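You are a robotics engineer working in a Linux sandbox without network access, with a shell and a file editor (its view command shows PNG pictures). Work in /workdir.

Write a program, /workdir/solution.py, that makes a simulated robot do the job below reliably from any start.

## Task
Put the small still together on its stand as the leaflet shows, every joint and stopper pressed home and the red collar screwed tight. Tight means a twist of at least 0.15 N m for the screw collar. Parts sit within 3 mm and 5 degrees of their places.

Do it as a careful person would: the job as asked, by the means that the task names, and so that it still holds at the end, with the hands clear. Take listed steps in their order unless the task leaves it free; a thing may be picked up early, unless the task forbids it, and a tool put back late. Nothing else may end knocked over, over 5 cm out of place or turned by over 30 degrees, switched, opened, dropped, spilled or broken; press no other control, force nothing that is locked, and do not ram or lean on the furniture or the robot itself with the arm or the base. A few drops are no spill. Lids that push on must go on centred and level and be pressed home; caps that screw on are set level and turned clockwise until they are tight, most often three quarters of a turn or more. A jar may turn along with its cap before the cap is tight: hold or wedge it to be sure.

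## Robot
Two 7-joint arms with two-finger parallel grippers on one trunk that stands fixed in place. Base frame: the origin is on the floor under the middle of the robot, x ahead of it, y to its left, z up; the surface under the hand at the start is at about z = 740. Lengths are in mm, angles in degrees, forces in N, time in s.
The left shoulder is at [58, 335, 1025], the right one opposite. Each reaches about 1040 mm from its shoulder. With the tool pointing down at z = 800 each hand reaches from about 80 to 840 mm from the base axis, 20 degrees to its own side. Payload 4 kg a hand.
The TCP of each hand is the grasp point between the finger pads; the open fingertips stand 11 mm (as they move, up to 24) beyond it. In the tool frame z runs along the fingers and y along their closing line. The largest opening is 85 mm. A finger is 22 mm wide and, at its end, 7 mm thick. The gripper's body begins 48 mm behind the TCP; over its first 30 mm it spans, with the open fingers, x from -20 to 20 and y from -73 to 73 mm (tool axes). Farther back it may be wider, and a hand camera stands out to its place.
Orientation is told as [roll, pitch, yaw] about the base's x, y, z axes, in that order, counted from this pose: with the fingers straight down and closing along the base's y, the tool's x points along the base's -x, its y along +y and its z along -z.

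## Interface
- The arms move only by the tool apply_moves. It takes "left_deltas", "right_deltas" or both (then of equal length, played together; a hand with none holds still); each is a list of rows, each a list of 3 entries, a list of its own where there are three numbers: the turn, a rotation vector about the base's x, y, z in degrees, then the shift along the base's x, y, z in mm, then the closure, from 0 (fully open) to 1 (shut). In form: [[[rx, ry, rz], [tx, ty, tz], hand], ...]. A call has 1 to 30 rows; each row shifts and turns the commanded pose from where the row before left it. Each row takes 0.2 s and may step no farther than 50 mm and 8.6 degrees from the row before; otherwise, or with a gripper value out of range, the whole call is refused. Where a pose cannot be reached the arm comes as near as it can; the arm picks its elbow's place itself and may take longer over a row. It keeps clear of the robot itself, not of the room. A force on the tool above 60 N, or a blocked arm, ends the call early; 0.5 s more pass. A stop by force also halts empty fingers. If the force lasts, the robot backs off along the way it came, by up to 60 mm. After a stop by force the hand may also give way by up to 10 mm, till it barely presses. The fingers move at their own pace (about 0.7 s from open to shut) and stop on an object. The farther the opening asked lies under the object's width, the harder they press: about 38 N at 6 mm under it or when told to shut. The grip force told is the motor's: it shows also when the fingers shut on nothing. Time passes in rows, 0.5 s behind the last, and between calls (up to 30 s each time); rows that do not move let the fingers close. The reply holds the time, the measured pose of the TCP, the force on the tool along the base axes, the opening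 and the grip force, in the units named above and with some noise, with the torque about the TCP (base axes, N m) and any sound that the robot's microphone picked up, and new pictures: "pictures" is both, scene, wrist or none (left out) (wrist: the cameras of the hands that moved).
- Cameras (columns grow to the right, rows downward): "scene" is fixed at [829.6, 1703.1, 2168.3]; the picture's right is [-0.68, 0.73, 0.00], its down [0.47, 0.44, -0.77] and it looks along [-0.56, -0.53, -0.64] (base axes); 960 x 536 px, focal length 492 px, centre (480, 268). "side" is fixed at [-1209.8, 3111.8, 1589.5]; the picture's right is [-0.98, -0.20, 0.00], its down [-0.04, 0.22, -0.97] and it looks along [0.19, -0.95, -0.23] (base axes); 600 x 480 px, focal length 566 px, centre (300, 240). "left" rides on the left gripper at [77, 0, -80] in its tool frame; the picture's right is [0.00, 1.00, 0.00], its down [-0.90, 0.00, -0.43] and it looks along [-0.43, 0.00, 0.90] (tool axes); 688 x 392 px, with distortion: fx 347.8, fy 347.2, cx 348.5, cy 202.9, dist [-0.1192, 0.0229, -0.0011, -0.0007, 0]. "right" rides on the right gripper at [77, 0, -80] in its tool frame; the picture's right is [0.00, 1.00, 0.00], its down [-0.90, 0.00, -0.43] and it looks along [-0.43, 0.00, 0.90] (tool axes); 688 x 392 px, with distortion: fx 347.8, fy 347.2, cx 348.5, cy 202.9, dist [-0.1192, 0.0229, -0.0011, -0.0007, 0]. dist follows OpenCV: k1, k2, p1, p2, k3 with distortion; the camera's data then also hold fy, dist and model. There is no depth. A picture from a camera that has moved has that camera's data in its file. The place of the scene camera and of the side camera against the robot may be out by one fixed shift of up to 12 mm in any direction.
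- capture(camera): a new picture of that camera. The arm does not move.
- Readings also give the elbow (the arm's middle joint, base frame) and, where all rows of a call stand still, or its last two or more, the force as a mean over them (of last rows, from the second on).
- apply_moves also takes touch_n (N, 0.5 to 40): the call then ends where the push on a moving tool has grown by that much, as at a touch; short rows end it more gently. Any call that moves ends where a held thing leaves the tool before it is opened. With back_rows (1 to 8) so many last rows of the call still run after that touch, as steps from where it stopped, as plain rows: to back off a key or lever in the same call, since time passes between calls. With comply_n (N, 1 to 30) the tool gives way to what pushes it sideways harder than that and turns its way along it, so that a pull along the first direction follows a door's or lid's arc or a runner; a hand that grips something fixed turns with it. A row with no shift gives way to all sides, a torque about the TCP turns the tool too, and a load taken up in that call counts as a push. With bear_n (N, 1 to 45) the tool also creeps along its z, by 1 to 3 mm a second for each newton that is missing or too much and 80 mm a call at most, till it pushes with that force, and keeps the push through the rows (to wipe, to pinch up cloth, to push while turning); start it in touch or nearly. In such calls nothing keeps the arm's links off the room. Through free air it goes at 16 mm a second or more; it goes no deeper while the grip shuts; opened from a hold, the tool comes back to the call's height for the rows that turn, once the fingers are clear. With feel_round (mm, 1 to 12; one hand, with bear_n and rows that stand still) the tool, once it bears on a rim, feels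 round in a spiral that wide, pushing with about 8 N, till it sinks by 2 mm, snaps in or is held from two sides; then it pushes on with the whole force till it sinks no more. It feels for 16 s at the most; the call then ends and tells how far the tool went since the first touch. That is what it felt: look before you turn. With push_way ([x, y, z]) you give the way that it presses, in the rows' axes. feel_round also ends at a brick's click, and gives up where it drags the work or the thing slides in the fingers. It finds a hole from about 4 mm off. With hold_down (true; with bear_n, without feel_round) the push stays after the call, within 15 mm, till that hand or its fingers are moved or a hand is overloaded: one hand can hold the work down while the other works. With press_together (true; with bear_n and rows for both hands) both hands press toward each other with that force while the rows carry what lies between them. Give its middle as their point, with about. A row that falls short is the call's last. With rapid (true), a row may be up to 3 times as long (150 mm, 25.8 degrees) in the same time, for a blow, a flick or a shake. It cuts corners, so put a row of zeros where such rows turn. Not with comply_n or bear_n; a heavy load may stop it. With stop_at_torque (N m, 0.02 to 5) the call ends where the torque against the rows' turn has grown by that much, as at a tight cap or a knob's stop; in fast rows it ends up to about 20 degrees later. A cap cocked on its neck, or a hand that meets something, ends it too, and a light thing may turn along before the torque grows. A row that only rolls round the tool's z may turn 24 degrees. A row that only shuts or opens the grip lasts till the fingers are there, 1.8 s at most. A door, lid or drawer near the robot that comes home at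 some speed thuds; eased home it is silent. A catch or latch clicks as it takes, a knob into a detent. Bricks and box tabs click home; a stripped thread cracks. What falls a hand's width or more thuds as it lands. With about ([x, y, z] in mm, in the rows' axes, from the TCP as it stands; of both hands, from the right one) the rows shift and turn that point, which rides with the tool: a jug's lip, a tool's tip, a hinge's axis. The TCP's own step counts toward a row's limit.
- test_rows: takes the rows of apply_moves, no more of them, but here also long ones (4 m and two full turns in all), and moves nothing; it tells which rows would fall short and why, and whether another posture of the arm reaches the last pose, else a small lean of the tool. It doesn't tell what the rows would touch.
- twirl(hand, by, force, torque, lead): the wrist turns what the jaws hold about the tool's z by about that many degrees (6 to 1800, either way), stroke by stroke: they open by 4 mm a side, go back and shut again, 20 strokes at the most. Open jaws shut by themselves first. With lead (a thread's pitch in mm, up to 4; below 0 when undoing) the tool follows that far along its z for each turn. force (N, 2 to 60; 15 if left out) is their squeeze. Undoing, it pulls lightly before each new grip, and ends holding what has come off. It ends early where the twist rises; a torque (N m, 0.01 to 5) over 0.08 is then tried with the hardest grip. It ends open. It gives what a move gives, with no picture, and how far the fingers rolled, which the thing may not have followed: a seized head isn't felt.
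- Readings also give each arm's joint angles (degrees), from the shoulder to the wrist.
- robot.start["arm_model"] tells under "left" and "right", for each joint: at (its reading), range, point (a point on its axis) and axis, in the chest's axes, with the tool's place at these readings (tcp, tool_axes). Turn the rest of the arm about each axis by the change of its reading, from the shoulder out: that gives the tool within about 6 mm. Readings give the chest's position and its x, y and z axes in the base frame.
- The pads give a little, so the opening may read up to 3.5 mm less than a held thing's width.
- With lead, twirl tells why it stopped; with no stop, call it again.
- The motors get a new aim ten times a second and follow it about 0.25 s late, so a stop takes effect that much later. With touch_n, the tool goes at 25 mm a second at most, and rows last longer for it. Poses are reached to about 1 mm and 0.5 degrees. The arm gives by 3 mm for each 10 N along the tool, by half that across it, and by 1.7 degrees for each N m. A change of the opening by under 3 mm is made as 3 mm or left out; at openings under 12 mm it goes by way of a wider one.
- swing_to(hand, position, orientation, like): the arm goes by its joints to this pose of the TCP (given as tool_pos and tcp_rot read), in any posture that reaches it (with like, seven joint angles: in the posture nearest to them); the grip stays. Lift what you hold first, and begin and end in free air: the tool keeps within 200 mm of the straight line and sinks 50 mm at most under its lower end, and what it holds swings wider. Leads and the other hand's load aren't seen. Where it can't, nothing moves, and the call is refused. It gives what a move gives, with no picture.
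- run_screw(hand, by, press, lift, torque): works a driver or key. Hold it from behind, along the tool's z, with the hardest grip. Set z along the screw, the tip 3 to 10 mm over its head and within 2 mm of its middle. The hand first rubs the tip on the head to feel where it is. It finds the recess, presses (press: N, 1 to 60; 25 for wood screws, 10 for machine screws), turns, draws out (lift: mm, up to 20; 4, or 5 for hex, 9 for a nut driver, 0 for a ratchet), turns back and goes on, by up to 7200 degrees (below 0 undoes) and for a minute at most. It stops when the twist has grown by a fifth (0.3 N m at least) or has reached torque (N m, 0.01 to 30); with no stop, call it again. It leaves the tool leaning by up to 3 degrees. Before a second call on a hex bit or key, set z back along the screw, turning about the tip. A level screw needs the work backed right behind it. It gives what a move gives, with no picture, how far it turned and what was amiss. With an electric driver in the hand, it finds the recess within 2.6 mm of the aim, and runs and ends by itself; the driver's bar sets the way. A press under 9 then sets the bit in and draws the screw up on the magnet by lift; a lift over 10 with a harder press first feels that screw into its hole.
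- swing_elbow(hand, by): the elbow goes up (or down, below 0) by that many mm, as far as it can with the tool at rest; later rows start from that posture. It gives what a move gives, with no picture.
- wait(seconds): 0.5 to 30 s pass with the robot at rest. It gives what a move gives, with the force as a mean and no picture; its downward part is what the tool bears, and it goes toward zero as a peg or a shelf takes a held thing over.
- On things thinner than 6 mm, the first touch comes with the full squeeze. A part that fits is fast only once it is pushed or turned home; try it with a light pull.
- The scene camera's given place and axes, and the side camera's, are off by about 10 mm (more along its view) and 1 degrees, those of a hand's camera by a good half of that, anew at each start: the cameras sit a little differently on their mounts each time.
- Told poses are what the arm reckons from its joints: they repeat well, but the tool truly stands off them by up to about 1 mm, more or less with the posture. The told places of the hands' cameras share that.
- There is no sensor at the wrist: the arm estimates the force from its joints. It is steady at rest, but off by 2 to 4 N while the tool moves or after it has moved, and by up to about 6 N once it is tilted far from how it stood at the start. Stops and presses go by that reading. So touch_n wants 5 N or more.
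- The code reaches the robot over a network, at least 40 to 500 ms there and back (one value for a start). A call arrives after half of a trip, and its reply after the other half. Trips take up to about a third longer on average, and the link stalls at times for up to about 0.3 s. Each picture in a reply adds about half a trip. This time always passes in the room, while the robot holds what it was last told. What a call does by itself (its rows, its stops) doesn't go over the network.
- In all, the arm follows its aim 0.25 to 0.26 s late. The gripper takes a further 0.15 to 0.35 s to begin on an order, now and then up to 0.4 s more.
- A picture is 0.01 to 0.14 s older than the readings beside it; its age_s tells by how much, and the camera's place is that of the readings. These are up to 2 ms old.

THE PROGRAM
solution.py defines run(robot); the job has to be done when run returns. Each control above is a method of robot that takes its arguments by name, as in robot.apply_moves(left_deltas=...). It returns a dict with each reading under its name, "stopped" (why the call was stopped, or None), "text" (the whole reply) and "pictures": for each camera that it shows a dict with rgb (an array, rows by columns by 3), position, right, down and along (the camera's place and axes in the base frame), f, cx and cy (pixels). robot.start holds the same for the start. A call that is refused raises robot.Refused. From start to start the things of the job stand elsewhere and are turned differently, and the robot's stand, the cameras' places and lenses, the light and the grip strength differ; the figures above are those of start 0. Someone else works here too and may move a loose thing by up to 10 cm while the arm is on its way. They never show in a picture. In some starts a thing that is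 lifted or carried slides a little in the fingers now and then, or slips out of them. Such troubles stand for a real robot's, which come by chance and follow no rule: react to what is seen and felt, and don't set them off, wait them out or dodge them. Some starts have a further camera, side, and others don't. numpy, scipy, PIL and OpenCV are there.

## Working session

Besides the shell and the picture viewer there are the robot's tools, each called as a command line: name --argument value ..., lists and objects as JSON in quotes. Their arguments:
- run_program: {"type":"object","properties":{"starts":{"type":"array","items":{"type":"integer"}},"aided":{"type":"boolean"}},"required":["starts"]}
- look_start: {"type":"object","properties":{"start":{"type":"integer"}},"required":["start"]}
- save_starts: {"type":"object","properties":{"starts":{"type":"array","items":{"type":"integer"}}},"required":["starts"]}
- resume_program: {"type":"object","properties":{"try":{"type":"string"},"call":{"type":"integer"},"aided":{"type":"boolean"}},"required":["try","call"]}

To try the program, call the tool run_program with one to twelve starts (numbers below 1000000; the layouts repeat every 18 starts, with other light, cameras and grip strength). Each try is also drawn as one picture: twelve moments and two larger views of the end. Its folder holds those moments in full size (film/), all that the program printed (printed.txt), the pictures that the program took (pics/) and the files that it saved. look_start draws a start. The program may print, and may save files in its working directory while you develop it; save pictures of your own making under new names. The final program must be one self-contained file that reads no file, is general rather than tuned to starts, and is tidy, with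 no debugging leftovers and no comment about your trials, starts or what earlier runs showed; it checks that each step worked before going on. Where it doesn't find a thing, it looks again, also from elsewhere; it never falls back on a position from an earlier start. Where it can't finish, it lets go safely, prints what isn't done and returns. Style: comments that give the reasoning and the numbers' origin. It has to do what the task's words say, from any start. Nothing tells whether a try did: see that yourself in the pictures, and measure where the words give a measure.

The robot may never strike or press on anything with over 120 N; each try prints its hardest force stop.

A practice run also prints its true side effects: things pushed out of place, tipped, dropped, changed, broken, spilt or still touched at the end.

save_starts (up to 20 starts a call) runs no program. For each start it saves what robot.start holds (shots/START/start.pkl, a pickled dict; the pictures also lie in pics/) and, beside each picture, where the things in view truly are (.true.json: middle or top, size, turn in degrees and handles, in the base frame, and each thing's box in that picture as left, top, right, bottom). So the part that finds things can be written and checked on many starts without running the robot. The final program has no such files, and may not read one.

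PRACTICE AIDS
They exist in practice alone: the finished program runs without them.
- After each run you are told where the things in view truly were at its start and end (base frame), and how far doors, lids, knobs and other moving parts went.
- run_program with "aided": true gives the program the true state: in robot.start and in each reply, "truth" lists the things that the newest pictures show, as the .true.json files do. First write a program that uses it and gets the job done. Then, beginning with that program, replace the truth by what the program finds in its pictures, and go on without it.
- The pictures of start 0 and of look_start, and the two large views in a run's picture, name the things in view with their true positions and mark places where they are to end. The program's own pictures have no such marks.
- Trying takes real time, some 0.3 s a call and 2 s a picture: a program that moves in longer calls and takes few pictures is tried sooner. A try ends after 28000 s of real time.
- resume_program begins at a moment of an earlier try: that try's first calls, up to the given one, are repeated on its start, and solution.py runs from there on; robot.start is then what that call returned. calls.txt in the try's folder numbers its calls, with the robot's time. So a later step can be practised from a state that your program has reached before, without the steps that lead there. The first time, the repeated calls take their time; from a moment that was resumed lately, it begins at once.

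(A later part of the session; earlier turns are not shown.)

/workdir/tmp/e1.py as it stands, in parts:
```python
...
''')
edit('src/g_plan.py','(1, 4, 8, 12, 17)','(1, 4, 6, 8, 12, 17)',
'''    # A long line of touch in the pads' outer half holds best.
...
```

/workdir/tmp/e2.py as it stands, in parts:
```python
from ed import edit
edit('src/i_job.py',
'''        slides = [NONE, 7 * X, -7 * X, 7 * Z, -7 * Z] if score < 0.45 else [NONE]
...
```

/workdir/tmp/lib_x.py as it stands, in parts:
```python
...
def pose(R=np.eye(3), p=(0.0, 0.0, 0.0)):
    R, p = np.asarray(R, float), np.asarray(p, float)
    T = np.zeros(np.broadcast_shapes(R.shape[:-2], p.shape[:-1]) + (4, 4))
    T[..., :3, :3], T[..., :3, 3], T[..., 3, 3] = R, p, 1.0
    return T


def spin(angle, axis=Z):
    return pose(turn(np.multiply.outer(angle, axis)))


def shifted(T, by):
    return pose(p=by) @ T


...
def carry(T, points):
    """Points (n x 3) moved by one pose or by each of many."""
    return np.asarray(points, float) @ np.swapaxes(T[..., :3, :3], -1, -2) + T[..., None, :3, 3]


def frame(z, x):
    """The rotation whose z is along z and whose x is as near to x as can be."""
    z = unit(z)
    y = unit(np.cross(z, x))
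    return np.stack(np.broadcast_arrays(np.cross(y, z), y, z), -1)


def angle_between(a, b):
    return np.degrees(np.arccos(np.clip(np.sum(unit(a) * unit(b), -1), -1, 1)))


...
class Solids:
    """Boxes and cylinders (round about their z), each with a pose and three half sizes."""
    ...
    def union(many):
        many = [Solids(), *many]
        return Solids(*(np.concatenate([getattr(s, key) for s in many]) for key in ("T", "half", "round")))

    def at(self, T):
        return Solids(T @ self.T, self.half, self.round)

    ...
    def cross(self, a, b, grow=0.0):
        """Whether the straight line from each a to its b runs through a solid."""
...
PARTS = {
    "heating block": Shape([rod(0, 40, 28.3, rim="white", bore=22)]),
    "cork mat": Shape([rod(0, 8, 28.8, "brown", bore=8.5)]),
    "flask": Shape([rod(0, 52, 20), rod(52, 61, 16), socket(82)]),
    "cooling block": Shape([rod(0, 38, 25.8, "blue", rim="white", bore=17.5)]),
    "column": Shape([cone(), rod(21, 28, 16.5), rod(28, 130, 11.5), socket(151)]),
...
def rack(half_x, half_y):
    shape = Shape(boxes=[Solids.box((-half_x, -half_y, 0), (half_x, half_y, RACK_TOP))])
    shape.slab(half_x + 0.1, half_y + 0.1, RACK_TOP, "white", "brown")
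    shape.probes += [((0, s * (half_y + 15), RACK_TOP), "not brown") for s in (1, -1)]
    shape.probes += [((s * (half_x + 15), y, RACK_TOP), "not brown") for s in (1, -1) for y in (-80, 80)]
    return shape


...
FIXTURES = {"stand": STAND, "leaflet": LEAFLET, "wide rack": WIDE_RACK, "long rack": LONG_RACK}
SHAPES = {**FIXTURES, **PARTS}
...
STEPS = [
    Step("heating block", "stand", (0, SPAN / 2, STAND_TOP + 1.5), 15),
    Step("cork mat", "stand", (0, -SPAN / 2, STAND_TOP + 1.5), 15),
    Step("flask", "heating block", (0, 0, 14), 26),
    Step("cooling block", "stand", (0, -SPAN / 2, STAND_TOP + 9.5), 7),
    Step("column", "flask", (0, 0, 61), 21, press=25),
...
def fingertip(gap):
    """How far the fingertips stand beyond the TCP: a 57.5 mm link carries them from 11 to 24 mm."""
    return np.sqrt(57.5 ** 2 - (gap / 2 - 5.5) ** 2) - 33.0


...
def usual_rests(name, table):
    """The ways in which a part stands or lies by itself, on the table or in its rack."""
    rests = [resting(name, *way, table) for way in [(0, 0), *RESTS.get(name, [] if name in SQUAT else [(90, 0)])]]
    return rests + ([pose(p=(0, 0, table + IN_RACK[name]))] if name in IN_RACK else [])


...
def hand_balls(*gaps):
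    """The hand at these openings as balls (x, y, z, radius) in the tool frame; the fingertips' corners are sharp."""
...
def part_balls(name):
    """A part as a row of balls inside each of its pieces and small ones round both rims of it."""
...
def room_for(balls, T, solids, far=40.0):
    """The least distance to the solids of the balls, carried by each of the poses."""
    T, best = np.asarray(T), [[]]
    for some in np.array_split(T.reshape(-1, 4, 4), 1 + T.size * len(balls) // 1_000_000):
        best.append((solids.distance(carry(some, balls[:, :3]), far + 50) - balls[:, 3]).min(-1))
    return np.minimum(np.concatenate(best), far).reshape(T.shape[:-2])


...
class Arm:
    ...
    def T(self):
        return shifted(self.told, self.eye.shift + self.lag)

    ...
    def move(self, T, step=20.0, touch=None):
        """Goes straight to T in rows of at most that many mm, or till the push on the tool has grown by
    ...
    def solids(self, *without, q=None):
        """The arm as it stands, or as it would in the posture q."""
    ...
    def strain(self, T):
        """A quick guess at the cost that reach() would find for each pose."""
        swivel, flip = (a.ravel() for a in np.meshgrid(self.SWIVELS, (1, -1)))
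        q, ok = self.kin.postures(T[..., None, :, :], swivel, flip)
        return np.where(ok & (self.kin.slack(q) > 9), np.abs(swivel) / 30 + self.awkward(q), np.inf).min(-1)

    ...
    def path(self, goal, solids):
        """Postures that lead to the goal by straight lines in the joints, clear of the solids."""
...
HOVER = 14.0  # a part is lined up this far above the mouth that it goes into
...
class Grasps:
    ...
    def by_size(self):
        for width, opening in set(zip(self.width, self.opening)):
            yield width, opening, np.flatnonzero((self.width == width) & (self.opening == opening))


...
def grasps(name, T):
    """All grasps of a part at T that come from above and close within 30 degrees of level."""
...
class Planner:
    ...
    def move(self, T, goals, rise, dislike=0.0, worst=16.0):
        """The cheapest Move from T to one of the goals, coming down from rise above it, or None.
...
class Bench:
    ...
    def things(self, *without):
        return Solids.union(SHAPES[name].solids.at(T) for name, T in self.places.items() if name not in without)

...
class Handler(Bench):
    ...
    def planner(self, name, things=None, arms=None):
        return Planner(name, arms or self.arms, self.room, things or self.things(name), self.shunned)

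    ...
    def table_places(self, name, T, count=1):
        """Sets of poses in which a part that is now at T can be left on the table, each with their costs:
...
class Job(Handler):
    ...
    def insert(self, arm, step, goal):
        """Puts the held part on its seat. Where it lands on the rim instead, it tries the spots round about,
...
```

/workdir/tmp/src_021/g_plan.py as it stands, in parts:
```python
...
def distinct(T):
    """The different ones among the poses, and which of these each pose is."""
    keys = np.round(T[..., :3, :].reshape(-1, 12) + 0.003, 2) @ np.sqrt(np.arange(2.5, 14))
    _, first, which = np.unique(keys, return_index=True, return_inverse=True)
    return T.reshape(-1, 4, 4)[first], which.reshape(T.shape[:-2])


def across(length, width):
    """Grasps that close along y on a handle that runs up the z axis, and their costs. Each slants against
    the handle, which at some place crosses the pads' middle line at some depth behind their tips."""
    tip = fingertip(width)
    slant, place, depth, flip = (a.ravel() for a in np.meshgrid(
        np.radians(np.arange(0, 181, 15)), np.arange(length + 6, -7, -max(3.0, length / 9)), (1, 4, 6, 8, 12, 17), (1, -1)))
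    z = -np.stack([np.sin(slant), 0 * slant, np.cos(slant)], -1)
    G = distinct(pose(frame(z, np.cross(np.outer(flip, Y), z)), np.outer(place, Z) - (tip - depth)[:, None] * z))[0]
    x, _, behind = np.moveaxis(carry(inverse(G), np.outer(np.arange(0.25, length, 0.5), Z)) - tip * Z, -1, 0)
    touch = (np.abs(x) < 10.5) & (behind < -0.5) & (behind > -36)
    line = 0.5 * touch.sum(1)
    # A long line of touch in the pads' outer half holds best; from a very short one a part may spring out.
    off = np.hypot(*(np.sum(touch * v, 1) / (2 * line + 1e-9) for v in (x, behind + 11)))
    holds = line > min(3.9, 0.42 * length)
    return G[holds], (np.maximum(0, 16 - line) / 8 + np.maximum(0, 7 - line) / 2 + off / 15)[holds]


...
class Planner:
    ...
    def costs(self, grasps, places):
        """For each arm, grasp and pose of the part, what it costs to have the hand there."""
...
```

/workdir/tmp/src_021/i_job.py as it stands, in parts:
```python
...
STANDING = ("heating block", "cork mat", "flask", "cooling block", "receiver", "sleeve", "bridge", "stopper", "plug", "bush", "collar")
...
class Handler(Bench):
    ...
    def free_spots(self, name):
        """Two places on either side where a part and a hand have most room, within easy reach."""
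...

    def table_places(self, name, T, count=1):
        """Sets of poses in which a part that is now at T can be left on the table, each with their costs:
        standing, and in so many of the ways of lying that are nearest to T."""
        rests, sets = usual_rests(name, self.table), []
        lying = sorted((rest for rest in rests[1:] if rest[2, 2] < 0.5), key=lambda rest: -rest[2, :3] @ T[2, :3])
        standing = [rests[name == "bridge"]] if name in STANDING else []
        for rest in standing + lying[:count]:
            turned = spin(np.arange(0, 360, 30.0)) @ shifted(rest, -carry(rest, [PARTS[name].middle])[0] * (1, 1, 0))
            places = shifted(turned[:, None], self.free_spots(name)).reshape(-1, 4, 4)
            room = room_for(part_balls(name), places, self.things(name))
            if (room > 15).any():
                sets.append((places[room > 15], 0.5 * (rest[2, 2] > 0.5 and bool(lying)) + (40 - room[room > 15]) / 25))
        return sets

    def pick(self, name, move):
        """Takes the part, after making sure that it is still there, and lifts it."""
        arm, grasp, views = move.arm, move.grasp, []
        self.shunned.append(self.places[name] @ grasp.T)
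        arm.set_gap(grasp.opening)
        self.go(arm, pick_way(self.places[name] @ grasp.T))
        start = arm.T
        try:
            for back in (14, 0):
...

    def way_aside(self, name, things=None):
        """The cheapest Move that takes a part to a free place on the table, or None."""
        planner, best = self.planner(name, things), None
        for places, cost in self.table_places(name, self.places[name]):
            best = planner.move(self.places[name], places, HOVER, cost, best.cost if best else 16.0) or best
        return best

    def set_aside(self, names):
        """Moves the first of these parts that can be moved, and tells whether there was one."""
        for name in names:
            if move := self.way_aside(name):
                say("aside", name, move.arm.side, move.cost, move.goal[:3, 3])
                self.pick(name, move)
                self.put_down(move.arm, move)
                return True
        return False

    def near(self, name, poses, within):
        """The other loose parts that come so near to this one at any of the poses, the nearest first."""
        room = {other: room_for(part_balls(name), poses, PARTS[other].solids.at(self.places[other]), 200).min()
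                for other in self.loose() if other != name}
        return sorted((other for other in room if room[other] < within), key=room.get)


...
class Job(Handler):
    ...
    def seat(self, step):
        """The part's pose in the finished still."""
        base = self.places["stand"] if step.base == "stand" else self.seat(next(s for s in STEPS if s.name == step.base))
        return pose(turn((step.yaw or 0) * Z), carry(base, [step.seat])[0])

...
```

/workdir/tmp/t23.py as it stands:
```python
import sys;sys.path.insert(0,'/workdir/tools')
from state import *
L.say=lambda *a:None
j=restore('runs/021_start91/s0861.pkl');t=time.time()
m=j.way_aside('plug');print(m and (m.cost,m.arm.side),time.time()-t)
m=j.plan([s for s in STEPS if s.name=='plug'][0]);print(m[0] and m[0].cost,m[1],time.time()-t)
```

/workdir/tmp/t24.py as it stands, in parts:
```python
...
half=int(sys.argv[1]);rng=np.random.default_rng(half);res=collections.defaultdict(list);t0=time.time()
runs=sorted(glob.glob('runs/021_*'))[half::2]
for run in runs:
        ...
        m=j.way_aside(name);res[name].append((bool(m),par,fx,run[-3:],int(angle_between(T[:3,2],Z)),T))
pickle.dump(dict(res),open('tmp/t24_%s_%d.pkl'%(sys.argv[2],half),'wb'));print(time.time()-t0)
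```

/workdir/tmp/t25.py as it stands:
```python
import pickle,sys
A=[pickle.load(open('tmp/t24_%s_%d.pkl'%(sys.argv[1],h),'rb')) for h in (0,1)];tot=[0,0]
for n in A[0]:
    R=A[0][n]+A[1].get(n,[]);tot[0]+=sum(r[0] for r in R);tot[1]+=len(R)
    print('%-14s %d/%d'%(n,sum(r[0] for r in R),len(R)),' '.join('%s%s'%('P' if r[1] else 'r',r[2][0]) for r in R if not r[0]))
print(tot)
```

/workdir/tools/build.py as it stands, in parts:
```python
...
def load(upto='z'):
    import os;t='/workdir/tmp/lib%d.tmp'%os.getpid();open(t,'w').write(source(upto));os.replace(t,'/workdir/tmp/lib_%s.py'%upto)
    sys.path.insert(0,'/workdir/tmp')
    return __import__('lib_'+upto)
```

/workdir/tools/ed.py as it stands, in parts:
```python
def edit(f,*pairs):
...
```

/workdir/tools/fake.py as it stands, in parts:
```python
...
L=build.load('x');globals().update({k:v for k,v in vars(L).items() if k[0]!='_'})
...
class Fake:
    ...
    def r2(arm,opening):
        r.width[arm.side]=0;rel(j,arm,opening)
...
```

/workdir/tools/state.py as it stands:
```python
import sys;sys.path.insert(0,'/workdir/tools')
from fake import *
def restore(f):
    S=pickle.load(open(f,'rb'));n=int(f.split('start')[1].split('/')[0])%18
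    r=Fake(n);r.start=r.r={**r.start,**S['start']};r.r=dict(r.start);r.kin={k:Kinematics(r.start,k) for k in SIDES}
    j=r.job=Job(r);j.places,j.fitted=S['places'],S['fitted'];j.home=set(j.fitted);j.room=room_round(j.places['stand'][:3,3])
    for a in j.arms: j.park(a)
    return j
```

```bash
cd /workdir && PYTHONPATH=tools python - <<'E'
from ed import edit
edit('src/g_plan.py',
('''    """Grasps that close along y on a handle''','''    x, _, behind = np.moveaxis'''),
'''    """Grasps that close along y on a handle that runs up the z axis, and their costs. Each slants against
    the handle, which at some place crosses the pads' middle line at some depth behind their tips, or runs
    along the pads. Then it may be off their middle, so that they get at a part that lies against a rack."""
    tip = fingertip(width)
    slant, place, depth, flip, aside = (a.ravel() for a in np.meshgrid(
        np.radians(np.arange(0, 181, 15)), np.arange(length + 6, -7, -max(3.0, length / 9)), (1, 4, 6, 8, 12, 17), (1, -1), (0, 4, -4, 7.5, -7.5)))
    z, aside = -np.stack([np.sin(slant), 0 * slant, np.cos(slant)], -1), aside * (np.sin(slant) < 0.1)
    G = distinct(pose(frame(z, np.cross(np.outer(flip, Y), z)), np.outer(place, Z) + np.outer(aside, X) - (tip - depth)[:, None] * z))[0]
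''')
E
(timeout 570 python tmp/t24.py 0 b & timeout 570 python tmp/t24.py 1 b; wait); python tmp/t25.py b; timeout 100 python tmp/t23.py
```

```text
126.15684056282043
180.69361639022827
heating block  6/6 
cork mat       10/10 
flask          12/12 
column         12/12 
receiver       6/12 Pw rw Pl Pw Pl Pw
gauze          8/12 Pw Ps Pl Pl
adaptor        10/12 rs rs
sleeve         11/12 Pw
condenser      12/12 
drying tube    12/12 
bridge         12/12 
plug           6/12 rl rs rs rw Pl Pw
bush           6/12 rw rs Ps rw rs Ps
stopper        6/12 Pl rw Ps Ps rl Ps
collar         6/12 Pl rl Pw Pl Pw Pw
thermometer    6/12 Pl Ps Pw Pw Pl Pw
cooling block  5/5 
[146, 189]
None 1.8025355339050293
None True 6.543025493621826
```

```bash
cd /workdir && cat > tmp/t23.py <<'E'
import sys;sys.path.insert(0,'/workdir/tools')
from state import *
L.say=lambda *a:None
j=restore('runs/021_start91/s0861.pkl');T=j.places['plug'];pl=j.planner('plug')
print('part room',{n:room_for(part_balls('plug'),T,SHAPES[n].solids.at(P),200).round(1) for n,P in j.places.items() if n in FIXTURES})
G=grasps('plug',T);print(len(G.T))
for w,o,i in G.by_size():
    P=T@G.T[i];b=hand_balls(w,o)
    r0=room_for(b,P,j.room,5);r1=room_for(b,P,SHAPES['long rack'].solids.at(j.places['long rack']),12);r2=room_for(b,P,j.things('plug'),12)
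    own=room_for(hand_balls(w+1.5,o),G.T[i],PARTS['plug'].solids,5)
    ok=(r0>1)&(r2>0.8)&(own>0);st=[np.isfinite(a.strain(P[ok])).sum() if ok.any() else 0 for a in j.arms]
    print(w,o,len(i),'bench',(r0>1).sum(),'rack',((r0>1)&(r1>0.8)).sum(),'all',((r0>1)&(r2>0.8)).sum(),'own',ok.sum(),st, r1[(r0>1)&(own>0)].max() if ((r0>1)&(own>0)).any() else None)
    if ok.any(): print(np.c_[angle_between(P[ok][:,:3,2],-Z),r2[ok],G.cost[i][ok]][:8])
print([len(p) for p,c in j.table_places('plug',T)])
E
timeout 100 python tmp/t23.py
```

```text
part room {'stand': np.float64(59.2), 'leaflet': np.float64(66.4), 'wide rack': np.float64(200.0), 'long rack': np.float64(0.5)}
40416
17.6 29.6 20208 bench 2203 rack 44 all 44 own 44 [np.int64(44), np.int64(0)] 3.2298374694732077
[[3.1 2.6 3.7]
 [3.1 2.6 3. ]
 [3.1 2.6 2.4]
 [3.1 2.6 3.7]
 [3.1 2.5 2. ]
 [3.1 2.6 3. ]
 [3.1 2.5 1.8]
 [3.1 2.6 2.4]]
17.6 23.6 20208 bench 2203 rack 44 all 44 own 44 [np.int64(44), np.int64(0)] 3.5695203336089465
[[3.1 3.  5.2]
 [3.1 3.  4.5]
 [3.1 3.  3.9]
 [3.1 3.  5.2]
 [3.1 3.  3.5]
 [3.1 3.  4.5]
 [3.1 3.  3.3]
 [3.1 3.  3.9]]
[48, 48]
```

```bash
cd /workdir && PYTHONPATH=tools python - <<'E'
from ed import edit
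edit('src/i_job.py',
('''    def table_places(self, name, T, count=1):''','''    def pick(self, name, move):'''),
'''    def spread(self, name, rest):
        """The free places on the table for a part in that rest, turned all ways, and their costs."""
        turned = spin(np.arange(0, 360, 30.0)) @ shifted(rest, -carry(rest, [PARTS[name].middle])[0] * (1, 1, 0))
        places = shifted(turned[:, None], self.free_spots(name)).reshape(-1, 4, 4)
        room = room_for(part_balls(name), places, self.things(name))
        return places[room > 15], (40 - room[room > 15]) / 25

    def table_places(self, name, T, count=1):
        """Sets of poses in which a part that is now at T can be left on the table, each with their costs:
        standing, and in so many of the ways of lying that are nearest to T."""
        rests = usual_rests(name, self.table)
        lying = sorted((rest for rest in rests[1:] if rest[2, 2] < 0.5), key=lambda rest: -rest[2, :3] @ T[2, :3])
        sets = [self.spread(name, rest) for rest in ([rests[name == "bridge"]] if name in STANDING else []) + lying[:count]]
        return [(places, cost + 0.5 * (places[0, 2, 2] > 0.5 and bool(lying))) for places, cost in sets if len(places)]

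''',
('''    def way_aside(self, name, things=None):''','''    def set_aside(self, names):'''),
'''    def way_aside(self, name, things=None):
        """The cheapest Move that takes a part to a free place on the table, or None. Where there is
        no other, it is left there the same way up as it is now."""
        planner, T, best = self.planner(name, things), self.places[name], None
        for places, cost in self.table_places(name, T):
            best = planner.move(T, places, HOVER, cost, best.cost if best else 16.0) or best
        if not best:
            places, cost = self.spread(name, shifted(T, (self.table - carry(T, PARTS[name].hull)[:, 2].min()) * Z))
            best = planner.move(T, places, HOVER, cost) if len(places) else None
        return best

''')
E
cat > tmp/t26.py <<'E'
import sys;sys.path.insert(0,'/workdir/tools')
from state import *
import glob
L.say=lambda *a:None
h=int(sys.argv[1]);A=pickle.load(open('tmp/t24_%s_%d.pkl'%(sys.argv[2],h),'rb'));J={}
for name,R in A.items():
  for r in R:
    if r[0]: continue
    run=[x for x in glob.glob('runs/021_*') if x[-3:]==r[3]][0]
    if run not in J: J[run]=restore(sorted(glob.glob(run+'/s*.pkl'))[0]);J[run].base=dict(J[run].places)
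    j=J[run];k=[s.name for s in STEPS].index(name);j.places=dict(j.base);j.fitted=[s.name for s in STEPS[:k]]
    for s in STEPS[:k]: j.places[s.name]=j.seat(s)
    T=j.places[name]=r[5];G=grasps(name,T);n=np.zeros(5,int)
    fx=Solids.union(SHAPES[f].solids.at(j.places[f]) for f in FIXTURES)
    for w,o,i in G.by_size():
        P=T@G.T[i];b=hand_balls(w,o);a=np.flatnonzero(room_for(b,P,j.room,5)>1);n[0]+=len(a)
        a=a[room_for(hand_balls(w+1.5,o),G.T[i][a],PARTS[name].solids,5)>0];n[1]+=len(a)
        a=a[room_for(b,P[a],fx,12)>0.8];n[2]+=len(a)
        a=a[room_for(b,P[a],j.things(name),12)>0.8];n[3]+=len(a)
        if len(a): n[4]+=np.isfinite(np.minimum(*[x.strain(P[a]) for x in j.arms])).sum()
    m=j.way_aside(name)
    print(name,r[1:5],(T[:3,3]-j.places['stand'][:3,3]).round(),n,m and round(m.cost,1),j.near(name,T[None],60),flush=True)
E
(timeout 570 python tmp/t26.py 0 b > tmp/o0.txt & timeout 570 python tmp/t26.py 1 b > tmp/o1.txt; wait); sort tmp/o0.txt tmp/o1.txt | sed 's/np.False_/r/;s/np.True_/P/;s/False/r/;s/True/P/'
```

```text
adaptor (r, 'stand', 't96', 29) [-65.  43.   7.] [87838 58064 40938 25420 25420] 0.5 ['bridge']
adaptor (r, 'stand', 't98', 29) [-70.  29.   7.] [87838 58064 40513 22663 22663] 0.5 ['bridge']
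bush (r, 'stand', '107', 89) [ 65. -23.   6.] [596 596   0   0   0] None []
bush (r, 'stand', 't93', 89) [-65.  17.   6.] [596 596   0   0   0] None []
bush (r, 'wide rack', '101', 89) [ 212. -376.    6.] [596 596   0   0   0] None []
bush (r, 'wide rack', '102', 89) [ 182. -420.    6.] [596 596   0   0   0] None []
bush (P, 'stand', 't96', 89) [-57. -70.   6.] [596 596  56   0   0] None []
bush (P, 'stand', 't99', 89) [-57.  69.   6.] [596 596  56   0   0] None []
collar (r, 'long rack', 't96', 180) [ 61. 324.  21.] [15264 15264   905   905   901] 1.1 []
collar (P, 'long rack', '102', 180) [ 93. 269.  21.] [15264 15264  1038  1038  1030] 1.3 []
collar (P, 'long rack', 't91', 180) [ 46. 276.  21.] [15264 15264  1034  1034  1026] 1.3 []
collar (P, 'wide rack', '107', 180) [  40. -222.   21.] [14784 14784   990   990   942] 1.3 []
collar (P, 'wide rack', 't92', 180) [ 191. -332.   21.] [15066 15066   972   972   816] 1.4 []
collar (P, 'wide rack', 't98', 180) [  21. -280.   21.] [15264 15264  1022  1022  1022] 2.0 []
gauze (P, 'long rack', '102', 89) [156. 371.   7.] [256 256   0   0   0] None []
gauze (P, 'long rack', 't96', 89) [ 66. 329.   7.] [256 256   0   0   0] None []
gauze (P, 'stand', 't93', 89) [-57.  19.   7.] [256 256   0   0   0] None []
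gauze (P, 'wide rack', '101', 89) [ 199. -300.    7.] [256 256   0   0   0] None []
plug (r, 'long rack', '105', 180) [147. 396.  22.] [4608 4608   96   96   96] 2.8 []
plug (r, 'stand', 't91', 89) [ 57. -92.   9.] [876 876  32   0   0] None []
plug (r, 'stand', 't93', 180) [-60. -26.  22.] [5088 5088  170   86   86] 4.8 []
plug (r, 'wide rack', 't96', 89) [ 190. -327.    9.] [876 876  14  14   0] None []
plug (P, 'long rack', '107', 89) [150. 239.   9.] [876 876 128 128   0] None []
plug (P, 'wide rack', 't94', 180) [  47. -343.   22.] [4574 4574  144  136  136] 4.6 ['collar', 'thermometer']
receiver (r, 'wide rack', '105', 89) [  21. -378.   16.] [6134 4620    0    0    0] None ['collar', 'thermometer', 'bush']
receiver (P, 'long rack', 't91', 89) [ 42. 248.  16.] [6236 4720    0    0    0] None []
receiver (P, 'long rack', 't92', 89) [ 35. 305.  16.] [6236 4720    0    0    0] None ['gauze']
receiver (P, 'wide rack', '101', 89) [ 207. -289.   16.] [6158 4674    0    0    0] None []
receiver (P, 'wide rack', '107', 89) [  38. -352.   16.] [6200 4684    0    0    0] None ['collar', 'bush', 'thermometer']
receiver (P, 'wide rack', 't97', 89) [  40. -246.   16.] [6236 4720    0    0    0] None ['bush', 'collar']
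sleeve (P, 'wide rack', '101', 89) [ 214. -303.   22.] [5135 5135  218  218    0] None []
stopper (r, 'long rack', 't94', 180) [ 89. 201.  31.] [6624 6624  288  288  288] 2.1 []
stopper (r, 'wide rack', '105', 72) [  37. -151.    6.] [1662 1662   50    0    0] None []
stopper (P, 'long rack', '101', 180) [ 82. 387.  31.] [6624 6624  302  302  302] 2.0 []
stopper (P, 'stand', 't93', 72) [62. 86.  6.] [1662 1662   84    0    0] None []
stopper (P, 'stand', 't96', 72) [ 61. -56.   6.] [1662 1662   56   28   28] None []
stopper (P, 'stand', 't99', 180) [ 61. -35.  31.] [6144 6144  264  104   96] 4.2 []
thermometer (P, 'long rack', '101', 89) [ 88. 288.   7.] [440 372   0   0   0] None []
thermometer (P, 'long rack', 't94', 89) [ 96. 315.   7.] [440 372   0   0   0] None []
thermometer (P, 'stand', 't96', 89) [ -58. -107.    7.] [440 372   0   0   0] None []
thermometer (P, 'wide rack', '107', 89) [  46. -265.    7.] [440 372   0   0   0] None []
thermometer (P, 'wide rack', 't97', 89) [ 171. -443.    7.] [440 372   0   0   0] None []
thermometer (P, 'wide rack', 't98', 89) [  27. -372.    7.] [440 372   0   0   0] None []
```

```bash
cd /workdir; wc -l src/*; ls tmp | head -80; diff -r tmp/src_021 src
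```

```text
    86 src/a_head.py
    91 src/b_kin.py
   188 src/c_shapes.py
   164 src/d_things.py
   374 src/e_vision.py
   292 src/f_motion.py
   207 src/g_plan.py
   267 src/h_bench.py
   689 src/i_job.py
  2358 total
a1.txt
a2.txt
allsurv.py
b_010_start0.pkl
b_010_start12.pkl
b_010_start13.pkl
b_010_start8.pkl
b_015_start19.pkl
b_015_start20.pkl
b_015_start21.pkl
b_015_start25.pkl
b_015_start26.pkl
b_015_start27.pkl
b_015_start28.pkl
b_015_start31.pkl
b_015_start32.pkl
b_015_start33.pkl
b_015_start34.pkl
b_015_start35.pkl
brown.py
cal.pkl
clear.py
cork.py
cork2.py
d1.py
dbg.py
e1.py
e2.py
exp.py
exp1.py
f1.txt
f12.txt
f13.txt
f2.txt
f3.txt
f8.txt
fa.txt
fb.txt
fix.pkl
fl.py
fsum.py
fx.py
h.py
hold.py
k.py
k2.py
k3.py
lib_x.py
lib_z.py
m.png
m1.png
m2.png
m3.png
m_015_start21.png
m_015_start32.png
o.txt
o0.txt
o1.txt
o2.txt
ov.py
p.py
p2.py
pl_0.pkl
pl_12.pkl
pl_13.pkl
pl_19.pkl
pl_20.pkl
pl_21.pkl
pl_25.pkl
pl_26.pkl
pl_27.pkl
pl_28.pkl
pl_31.pkl
pl_32.pkl
pl_33.pkl
pl_34.pkl
pl_35.pkl
pl_8.pkl
poses.pkl
poses2.pkl
diff -r tmp/src_021/g_plan.py src/g_plan.py
44c44,45
<     the handle, which at some place crosses the pads' middle line at some depth behind their tips."""
---
>     the handle, which at some place crosses the pads' middle line at some depth behind their tips, or runs
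>     along the pads. Then it may be off their middle, so that they get at a part that lies against a rack."""
46,49c47,50
<     slant, place, depth, flip = (a.ravel() for a in np.meshgrid(
<         np.radians(np.arange(0, 181, 15)), np.arange(length + 6, -7, -max(3.0, length / 9)), (1, 4, 6, 8, 12, 17), (1, -1)))
<     z = -np.stack([np.sin(slant), 0 * slant, np.cos(slant)], -1)
<     G = distinct(pose(frame(z, np.cross(np.outer(flip, Y), z)), np.outer(place, Z) - (tip - depth)[:, None] * z))[0]
---
>     slant, place, depth, flip, aside = (a.ravel() for a in np.meshgrid(
>         np.radians(np.arange(0, 181, 15)), np.arange(length + 6, -7, -max(3.0, length / 9)), (1, 4, 6, 8, 12, 17), (1, -1), (0, 4, -4, 7.5, -7.5)))
>     z, aside = -np.stack([np.sin(slant), 0 * slant, np.cos(slant)], -1), aside * (np.sin(slant) < 0.1)
>     G = distinct(pose(frame(z, np.cross(np.outer(flip, Y), z)), np.outer(place, Z) + np.outer(aside, X) - (tip - depth)[:, None] * z))[0]
diff -r tmp/src_021/i_job.py src/i_job.py
35a36,42
>     def spread(self, name, rest):
>         """The free places on the table for a part in that rest, turned all ways, and their costs."""
>         turned = spin(np.arange(0, 360, 30.0)) @ shifted(rest, -carry(rest, [PARTS[name].middle])[0] * (1, 1, 0))
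>         places = shifted(turned[:, None], self.free_spots(name)).reshape(-1, 4, 4)
>         room = room_for(part_balls(name), places, self.things(name))
>         return places[room > 15], (40 - room[room > 15]) / 25
> 
39c46
<         rests, sets = usual_rests(name, self.table), []
---
>         rests = usual_rests(name, self.table)
41,48c48,49
<         standing = [rests[name == "bridge"]] if name in STANDING else []
<         for rest in standing + lying[:count]:
<             turned = spin(np.arange(0, 360, 30.0)) @ shifted(rest, -carry(rest, [PARTS[name].middle])[0] * (1, 1, 0))
<             places = shifted(turned[:, None], self.free_spots(name)).reshape(-1, 4, 4)
<             room = room_for(part_balls(name), places, self.things(name))
<             if (room > 15).any():
<                 sets.append((places[room > 15], 0.5 * (rest[2, 2] > 0.5 and bool(lying)) + (40 - room[room > 15]) / 25))
<         return sets
---
>         sets = [self.spread(name, rest) for rest in ([rests[name == "bridge"]] if name in STANDING else []) + lying[:count]]
>         return [(places, cost + 0.5 * (places[0, 2, 2] > 0.5 and bool(lying))) for places, cost in sets if len(places)]
165,168c166,173
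<         """The cheapest Move that takes a part to a free place on the table, or None."""
<         planner, best = self.planner(name, things), None
<         for places, cost in self.table_places(name, self.places[name]):
<             best = planner.move(self.places[name], places, HOVER, cost, best.cost if best else 16.0) or best
---
>         """The cheapest Move that takes a part to a free place on the table, or None. Where there is
>         no other, it is left there the same way up as it is now."""
>         planner, T, best = self.planner(name, things), self.places[name], None
>         for places, cost in self.table_places(name, T):
>             best = planner.move(T, places, HOVER, cost, best.cost if best else 16.0) or best
>         if not best:
>             places, cost = self.spread(name, shifted(T, (self.table - carry(T, PARTS[name].hull)[:, 2].min()) * Z))
>             best = planner.move(T, places, HOVER, cost) if len(places) else None
```

```bash
cd /workdir; cat src/a_head.py src/f_motion.py
```

```text
"""Builds the small still of the leaflet on its stand.

Lengths are in mm, forces in N, angles in degrees. A pose is a 4 x 4 matrix in the base frame.
"""
import contextlib
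import itertools
from dataclasses import dataclass, replace

import cv2
import numpy as np
from scipy.linalg import block_diag
from scipy.spatial.transform import Rotation

X, Y, Z = np.eye(3)
NONE = np.zeros(3)
SIDES = ("left", "right")


# ---------------------------------------------------------------- poses

def unit(v):
    v = np.asarray(v, float)
    return v / np.maximum(np.linalg.norm(v, axis=-1, keepdims=True), 1e-12)


def turn(rotvec):
    """Rotation matrices of rotation vectors."""
    v = np.asarray(rotvec, float)
    return Rotation.from_rotvec(v.reshape(-1, 3), degrees=True).as_matrix().reshape(v.shape + (3,))


def turn_of(R):
    """Rotation vectors of rotation matrices."""
    R = np.asarray(R, float)
    return Rotation.from_matrix(R.reshape(-1, 3, 3)).as_rotvec(degrees=True).reshape(R.shape[:-1])


def pose(R=np.eye(3), p=(0.0, 0.0, 0.0)):
    R, p = np.asarray(R, float), np.asarray(p, float)
    T = np.zeros(np.broadcast_shapes(R.shape[:-2], p.shape[:-1]) + (4, 4))
    T[..., :3, :3], T[..., :3, 3], T[..., 3, 3] = R, p, 1.0
    return T


def spin(angle, axis=Z):
    return pose(turn(np.multiply.outer(angle, axis)))


def shifted(T, by):
    return pose(p=by) @ T


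def inverse(T):
    R = np.swapaxes(T[..., :3, :3], -1, -2)
    return pose(R, -np.einsum("...ij,...j->...i", R, T[..., :3, 3]))


def carry(T, points):
    """Points (n x 3) moved by one pose or by each of many."""
    return np.asarray(points, float) @ np.swapaxes(T[..., :3, :3], -1, -2) + T[..., None, :3, 3]


def frame(z, x):
    """The rotation whose z is along z and whose x is as near to x as can be."""
    z = unit(z)
    y = unit(np.cross(z, x))
    return np.stack(np.broadcast_arrays(np.cross(y, z), y, z), -1)


def angle_between(a, b):
    return np.degrees(np.arccos(np.clip(np.sum(unit(a) * unit(b), -1), -1, 1)))


def wrap(angle):
    return (np.asarray(angle) + 180.0) % 360.0 - 180.0


def heading(v):
    return np.degrees(np.arctan2(v[..., 1], v[..., 0]))


def level(angle):
    """The level unit vector with that heading."""
    a = np.radians(angle)
    return np.stack([np.cos(a), np.sin(a), 0 * a], -1)



# ---------------------------------------------------------------- moving

class Trouble(Exception):
    """A step didn't work out; the text says how."""


class NoWay(Trouble):
    """No free way was found; the arm stands in free air."""


def hand_balls(*gaps):
    """The hand at these openings as balls (x, y, z, radius) in the tool frame; the fingertips' corners are sharp."""
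    balls = []
    for gap, s in itertools.product(gaps, (1, -1)):
        tip, y = fingertip(gap), gap / 2
        balls += [(x, s * (y + 3.75), tip - z, 3.75) for x in (-7.3, 0, 7.3) for z in (3.75, 11, 18, 26, 34)]
        balls += [(x, s * (y + out), tip - 0.3, 0.3) for x in (-10.7, 0, 10.7) for out in (0.3, 6.8)]
        balls += [(x, s * (y + 9.5), tip - z, 4.5) for x in (-4, 4) for z in (10, 18, 26, 34)]
        balls += [(x, s * (y + out), tip - z, 9) for x in (-11, 0, 11) for out, z in ((9.2, 46), (23, 52))]
        balls += [(x, s * (y + 20 + (85 - gap) * k), tip - z, 12) for x in (-8, 8) for k, z in ((0.1, 68), (0.2, 88))]
    balls += [(x, y, -76, 11) for x in (-9, 9) for y in (-18, 0, 18)]
    balls += [(0, 0, -z, r) for z, r in ((108, 42), (135, 42), (170, 42), (210, 44), (250, 48))]
    # The camera on its stalk, the housing that stands out behind it, and the box on the other side.
    balls += [(80, -10, -95, 20), (80, 10, -95, 20), (53, 0, -110, 13), *((52, y, -150, 24) for y in (-28, 0, 28))]
    balls += [(-44, y, z, 13.5) for y in (-8, 8) for z in (-91, -111)]
    return np.array(balls)


def part_balls(name):
    """A part as a row of balls inside each of its pieces and small ones round both rims of it."""
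    balls = []
    for r in PARTS[name].rods:
        length, R = np.linalg.norm(r.b - r.a), frame(r.b - r.a, [0.8, 0.6, 0.01])
        size, around = min(max(r.ra, r.rb), length / 2), level(np.linspace(0, 360, 3 + int(r.rb / 2.5), endpoint=False)) @ R.T
        balls += [(*p, size) for p in np.linspace(r.a + size * R[:, 2], r.b - size * R[:, 2], int(np.ceil(length / 15)))]
        balls += [(*p, 1.0) for p in (*(r.a + (r.ra - 1) * around), *(r.b + (r.rb - 1) * around))]
    return np.array(balls)


def room_for(balls, T, solids, far=40.0):
    """The least distance to the solids of the balls, carried by each of the poses."""
    T, best = np.asarray(T), [[]]
    for some in np.array_split(T.reshape(-1, 4, 4), 1 + T.size * len(balls) // 1_000_000):
        best.append((solids.distance(carry(some, balls[:, :3]), far + 50) - balls[:, 3]).min(-1))
    return np.minimum(np.concatenate(best), far).reshape(T.shape[:-2])


def between(T0, T1, share):
    """Poses at these shares of the straight way from T0 to T1."""
    share = np.asarray(share, float)[..., None]
    return pose(turn(share * turn_of(T1[:3, :3] @ T0[:3, :3].T)) @ T0[:3, :3], T0[:3, 3] + share * (T1[:3, 3] - T0[:3, 3]))


class Arm:
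    """One arm with its hand and camera. All poses here are true ones: told poses plus the eye's shift."""
    SWIVELS = np.array([0, 20, -20, 45, -45, 70, -70.0])
    STIFFNESS = 1.6  # N for each mm that the aim lies beyond a touch, as measured on the bench

    def __init__(self, robot, side):
        self.robot, self.side, self.sign = robot, side, 1 if side == "left" else -1
        self.kin, self.eye, self.other = Kinematics(robot.start, side), Eye(), None
        self.closure, self.lag, self.random = 0.0, np.zeros(3), np.random.default_rng(0)
        self.holds, self.grip = None, None  # a part's name and its pose in the tool
        self.claim = Solids()  # the room that its next moves need
        self.heard, self.unloaded = 0, 0.0  # the snaps in its replies; the upward force read before a touch
        self.note(robot.start)

    def note(self, reply):
        self.told, self.q = told_pose(reply, self.side), np.array(reply[self.side + "_joint angles"], float)
        self.gap, self.squeeze = reply[self.side + "_finger_gap"], reply[self.side + "_grip_force"]
        self.force = np.array(reply[self.side + "_wrist_force"])

    def call(self, control, **arguments):
        """Runs one of the robot's controls, listens for joints that snap home and watches over what both hands hold."""
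        try:
            reply = getattr(self.robot, control)(**arguments)
        except self.robot.Refused as refusal:
            raise NoWay(f"{control} was refused: {refusal}") from None
        self.heard += sum(line.count("snap") for line in reply["text"].splitlines() if line.startswith("heard"))
        if control == "capture":
            return reply
        self.note(reply)
        self.other.note(reply)
        for arm in (self, self.other):
            # Empty fingers get to the opening asked of them, and press only if that is none.
            if arm.holds and arm.gap < OPEN * (1 - arm.closure) + 0.6 and (arm.squeeze < 2 or arm.gap < 1.6):
                name, arm.holds = arm.holds, None
                raise Trouble(f"the {name} slipped out of the fingers")
        # A thing also "leaves the tool" where it only slides, or where both fingertips had pressed on it.
        if reply["stopped"] and control != "twirl" and not any(why in reply["stopped"] for why in ("was asked", "left the tool")):
            raise Trouble(f"the {self.side} arm was {reply['stopped']}")
        return reply

    @property
    def snaps(self):
        return self.heard + self.other.heard

    @property
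    def T(self):
        return shifted(self.told, self.eye.shift + self.lag)

    def view(self):
        view = View(self.call("capture", camera=self.side)["pictures"][self.side], self.eye, self.gap)
        # The told places of tool and camera differ by one shift, which is averaged here.
        self.lag += 0.3 * (view.told[:3, 3] - self.told[:3, 3] - self.lag)
        return view

    def rows(self, rows, **options):
        """Plays rows of a turn and a shift each; tells whether they ended at a touch."""
        rows = [[[float(v) for v in rotation], [float(v) for v in shift], float(self.closure)] for rotation, shift in rows]
        return bool(self.call("apply_moves", **{self.side + "_deltas": rows}, **options)["stopped"])

    def move(self, T, step=20.0, touch=None):
        """Goes straight to T in rows of at most that many mm, or till the push on the tool has grown by
        touch N. Tells whether it stopped short; after a touch the arm lets up."""
        for _ in range(1 if touch else 3):
            rotation, shift = turn_of(T[:3, :3] @ self.T[:3, :3].T), T[:3, 3] - self.T[:3, 3]
            # A turn of one degree moves the ends of a held part by up to 1.5 mm.
            count = int(max(1, np.ceil(np.linalg.norm(shift) / step), np.ceil(np.linalg.norm(rotation) / min(6, step / 1.5))))
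            if not any(self.rows([(rotation / count, shift / count)] * min(30, count - done), **{"touch_n": touch} if touch else {})
                       for done in range(0, count, 30)):
                return False
        return True

    def settle(self, T):
        """Goes to T and makes up for what the arm falls short."""
        for _ in range(3):
            self.move(T, step=8)
            if np.linalg.norm(T[:3, 3] - self.T[:3, 3]) < 0.25:
                break
        self.unloaded = self.force[2]

    def press(self, force, give, step=3.0):
        """From a touch, pushes down till something snaps home, that force is met or the tool has sunk by
        give, and lets up again."""
        top, snaps, pushed = self.T[2, 3], self.snaps, 0.0
        while self.snaps == snaps and self.force[2] - self.unloaded < force and top - self.T[2, 3] < give and pushed < give + force:
            more = np.clip((force + 1 - self.force[2] + self.unloaded) / self.STIFFNESS, 1, step)
            self.rows([(NONE, -more * Z), (NONE, NONE), (NONE, NONE)])
            pushed += more
        # First the arm's own give is taken back, then that of the glassware.
        self.rows([(NONE, (pushed - top + self.T[2, 3] - 0.5) / 3 * Z)] * 3)
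        for _ in range(3):
            if self.force[2] - self.unloaded > 4:
                self.rows([(NONE, min(2, (self.force[2] - self.unloaded - 1) / self.STIFFNESS) * Z), (NONE, NONE)])

    def set_gap(self, gap):
        self.closure = float(np.clip(1 - gap / OPEN, 0, 1))
        self.rows([(NONE, NONE)])

    def swing(self, q, T=None, piece=60):
        """Goes by the joints to q, in pieces short enough for swing_to to keep to that line."""
        q0, count = self.q, int(np.ceil(np.abs(q - self.q).max() / piece + 1e-6))
        for i in range(1, count + 1):
            like = q0 + (q - q0) * i / count
            goal = shifted(T, -self.eye.shift - self.lag) if T is not None and i == count else self.kin.forward(like)[0]
            try:
                aim = dict(hand=self.side, position=goal[:3, 3].tolist(), orientation=told_angles(goal), like=like.tolist())
                if self.call("swing_to", **aim)["stopped"]:
                    self.call("swing_to", **aim)
            except NoWay:
                if piece < 20:
                    raise
                return self.swing(q, T, piece / 4)

    def solids(self, *without, q=None):
        """The arm as it stands, or as it would in the posture q."""
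        T, joints, _ = self.kin.forward(self.q if q is None else q)
        T, joints = self.T if q is None else T, joints[[1, 3, 5]]
        links = [Solids.cylinder(a - 50 * unit(b - a), b + 50 * unit(b - a), 55) for a, b in zip(joints, joints[1:])]
        held = [PARTS[self.holds].solids.at(T @ self.grip)] if self.holds not in (None, *without) else []
        extras = [Solids.box((35, -22, -118), (97, 22, -78)), Solids.box((30, -44, -170), (72, 44, -130)),
                  Solids.box((-53, -16, -120), (-32, 16, -83))]
        return Solids.union([*links, Solids.union([hand_solids(self.gap), *extras]).at(T), *held])

    def sweep(self, q, way):
        """All that the arm takes up as it goes through these poses from the posture q."""
        return Solids.union(self.solids(q=(q := self.kin.follow(q, T)[0])) for T in way)

    def balls(self):
        """The hand and what it holds."""
        if not self.holds:
            return hand_balls(self.gap)
        held = part_balls(self.holds)
        return np.concatenate([hand_balls(self.gap), np.c_[carry(self.grip, held[:, :3]), held[:, 3]]])

    def link_room(self, q, solids):
        """The least distance of upper arm and forearm to the solids, and of the hand to the arm's own foot."""
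        T, points, _ = self.kin.forward(q)
        share = np.linspace(0.25, 1, 4)[:, None]
        links = np.concatenate([points[..., [i], :] + share * (points[..., [i + 2], :] - points[..., [i], :]) for i in (1, 3)], -2)
        foot = Solids.cylinder(self.kin.shoulder - 300 * Z, self.kin.shoulder + 80 * Z, 70)
        own = foot.distance(carry(T, [(0, 0, z) for z in (0, -100, -200, -300)])).min(-1) - 60
        return np.minimum(solids.distance(links, 160).min(-1) - 55, own)

    def rooms(self, q, solids):
        """For each posture, the distance to the solids of each ball and last of the links, up to 40 mm."""
        balls = self.balls()
        each = solids.distance(carry(self.kin.forward(q)[0], balls[:, :3]), 90) - balls[:, 3]
        return np.minimum(np.concatenate([each, self.link_room(q, solids)[..., None] - 10], -1), 40)

    def room(self, q, solids):
        return self.rooms(q, solids).min(-1)

    def strain(self, T):
        """A quick guess at the cost that reach() would find for each pose."""
        swivel, flip = (a.ravel() for a in np.meshgrid(self.SWIVELS, (1, -1)))
        q, ok = self.kin.postures(T[..., None, :, :], swivel, flip)
        return np.where(ok & (self.kin.slack(q) > 9), np.abs(swivel) / 30 + self.awkward(q), np.inf).min(-1)

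    def awkward(self, q):
        # Near a joint's end the arm would swing its elbow out by itself; a straight wrist spins.
        return np.maximum(0, 30 - self.kin.slack(q)) / 6 + np.maximum(0, 25 - np.abs(q[..., 5])) / 5

    def reach(self, ways, solids):
        """For each way (n x k poses, gone through by straight moves) the best posture at its first pose,
        and that posture's cost, which is infinite where there is none."""
        swivel, flip = (a.ravel() for a in np.meshgrid(self.SWIVELS, (1, -1)))
        q, ok = self.kin.postures(ways[:, :1], swivel, flip)
        way, kind = np.nonzero(ok)
        cost, now = np.abs(swivel[kind]) / 30, q[way, kind]
        first = now = self.kin.follow(now, ways[way, 0])[0] if len(way) else now
        for k in range(ways.shape[1] if len(way) else 0):
            now, fine = self.kin.follow(now, ways[way, k])
            slack, room = self.kin.slack(now), self.link_room(now, solids)
            hard = self.awkward(now) + np.maximum(0, 70 - room) / 20
            cost = cost + np.where(fine & (slack > 9) & (room > 30), hard / ways.shape[1], np.inf)
        costs = np.full(ok.shape, np.inf)
        costs[way, kind], q[way, kind] = cost, first
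        best = np.arange(len(q)), np.argmin(costs + np.abs(q - self.q).sum(-1) / 400, 1)
        return q[best], costs[best]

    def path(self, goal, solids):
        """Postures that lead to the goal by straight lines in the joints, clear of the solids."""
        ends = np.array([self.q, goal])
        spare = self.rooms(ends, solids) - 2

        def free(a, b):
            q = np.linspace(a, b, 2 + int(np.abs(b - a).max() / 1.5))
            # Each ball keeps 25 mm, but less near an end where it has less itself.
            away = np.maximum(0, np.abs(q[:, None] - ends).max(-1, keepdims=True) - 4)
            need = np.minimum(25, (spare + 0.8 * away).min(1))
            return np.all(self.rooms(q[::6], solids) >= need[::6]) and np.all(self.rooms(q, solids) >= need)
        if free(*ends):
            return [goal]
        # A tree grows from either end, mostly toward postures with the hand raised, till the two meet.
        random, trees = self.random, [[(q, None)] for q in ends]
        for attempt in range(400):
            tree, other = trees[attempt % 2], trees[1 - attempt % 2]
            aim = ends[0] + random.uniform(-0.1, 1.1) * (ends[1] - ends[0]) + random.normal(0, 8 + attempt / 8, 7)
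            aim = np.clip(aim - [0, random.uniform(0, 25), 0, 0, 0, 0, 0], self.kin.low + 10, self.kin.high - 10)
            near = min(tree, key=lambda node: np.linalg.norm(node[0] - aim))
            aim = near[0] + (aim - near[0]) * min(1, random.uniform(15, 70) / np.abs(aim - near[0]).max())
            if self.kin.slack(aim) > 5 and free(near[0], aim):
                tree.append((aim, near))
                meet = min(other, key=lambda node: np.linalg.norm(node[0] - aim))
                if free(aim, meet[0]):
                    break
        else:
            raise NoWay(f"no free way for the {self.side} arm")

        def trail(node):
            return [node[0], *trail(node[1])] if node else []
        steps = trail(tree[-1])[::-1] + trail(meet)
        steps, short = steps if tree is trees[0] else steps[::-1], []
        while len(steps) > 1:
            steps = steps[next(i for i in range(len(steps) - 1, 0, -1) if i == 1 or free(steps[0], steps[i])):]
            short.append(steps[0])
        return short

    def back_off(self, solids):
        """Draws the hand back along its fingers till it is clear, as far as the arm reaches."""
        way = self.T @ pose(p=-np.outer(np.arange(20, 121, 10.0), Z))
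        q, reached = self.kin.follow(np.tile(self.q, (len(way), 1)), way, 6)
        way = way[:max(1, np.cumprod(reached & (self.kin.slack(q) > 6)).sum())]
        self.move(way[np.argmax(room_for(self.balls(), way, solids, 28))], step=8)
        self.claim = Solids()

    def travel(self, q, T, solids):
        """Goes to the pose T in the posture q. Where room is short, it sets out upward and comes down from above."""
        way = shifted(self.T, np.outer(np.arange(0, 31, 5.0), Z))
        room = room_for(self.balls(), way, solids)
        if room[0] < min(6, room.min() + 1, room[-1] - 10) and self.kin.follow(self.q, way[-1])[1]:
            say("  rise", room)
            self.move(way[-1], step=5)
        over, reached = self.kin.follow(q, shifted(T, 35 * Z))
        roomier = reached and self.room(over, solids) - 5 > self.room(q, solids) < 25
        for step in self.path(over, solids) if roomier else self.path(q, solids)[:-1]:
            self.swing(step)
        self.swing(q, T)
```

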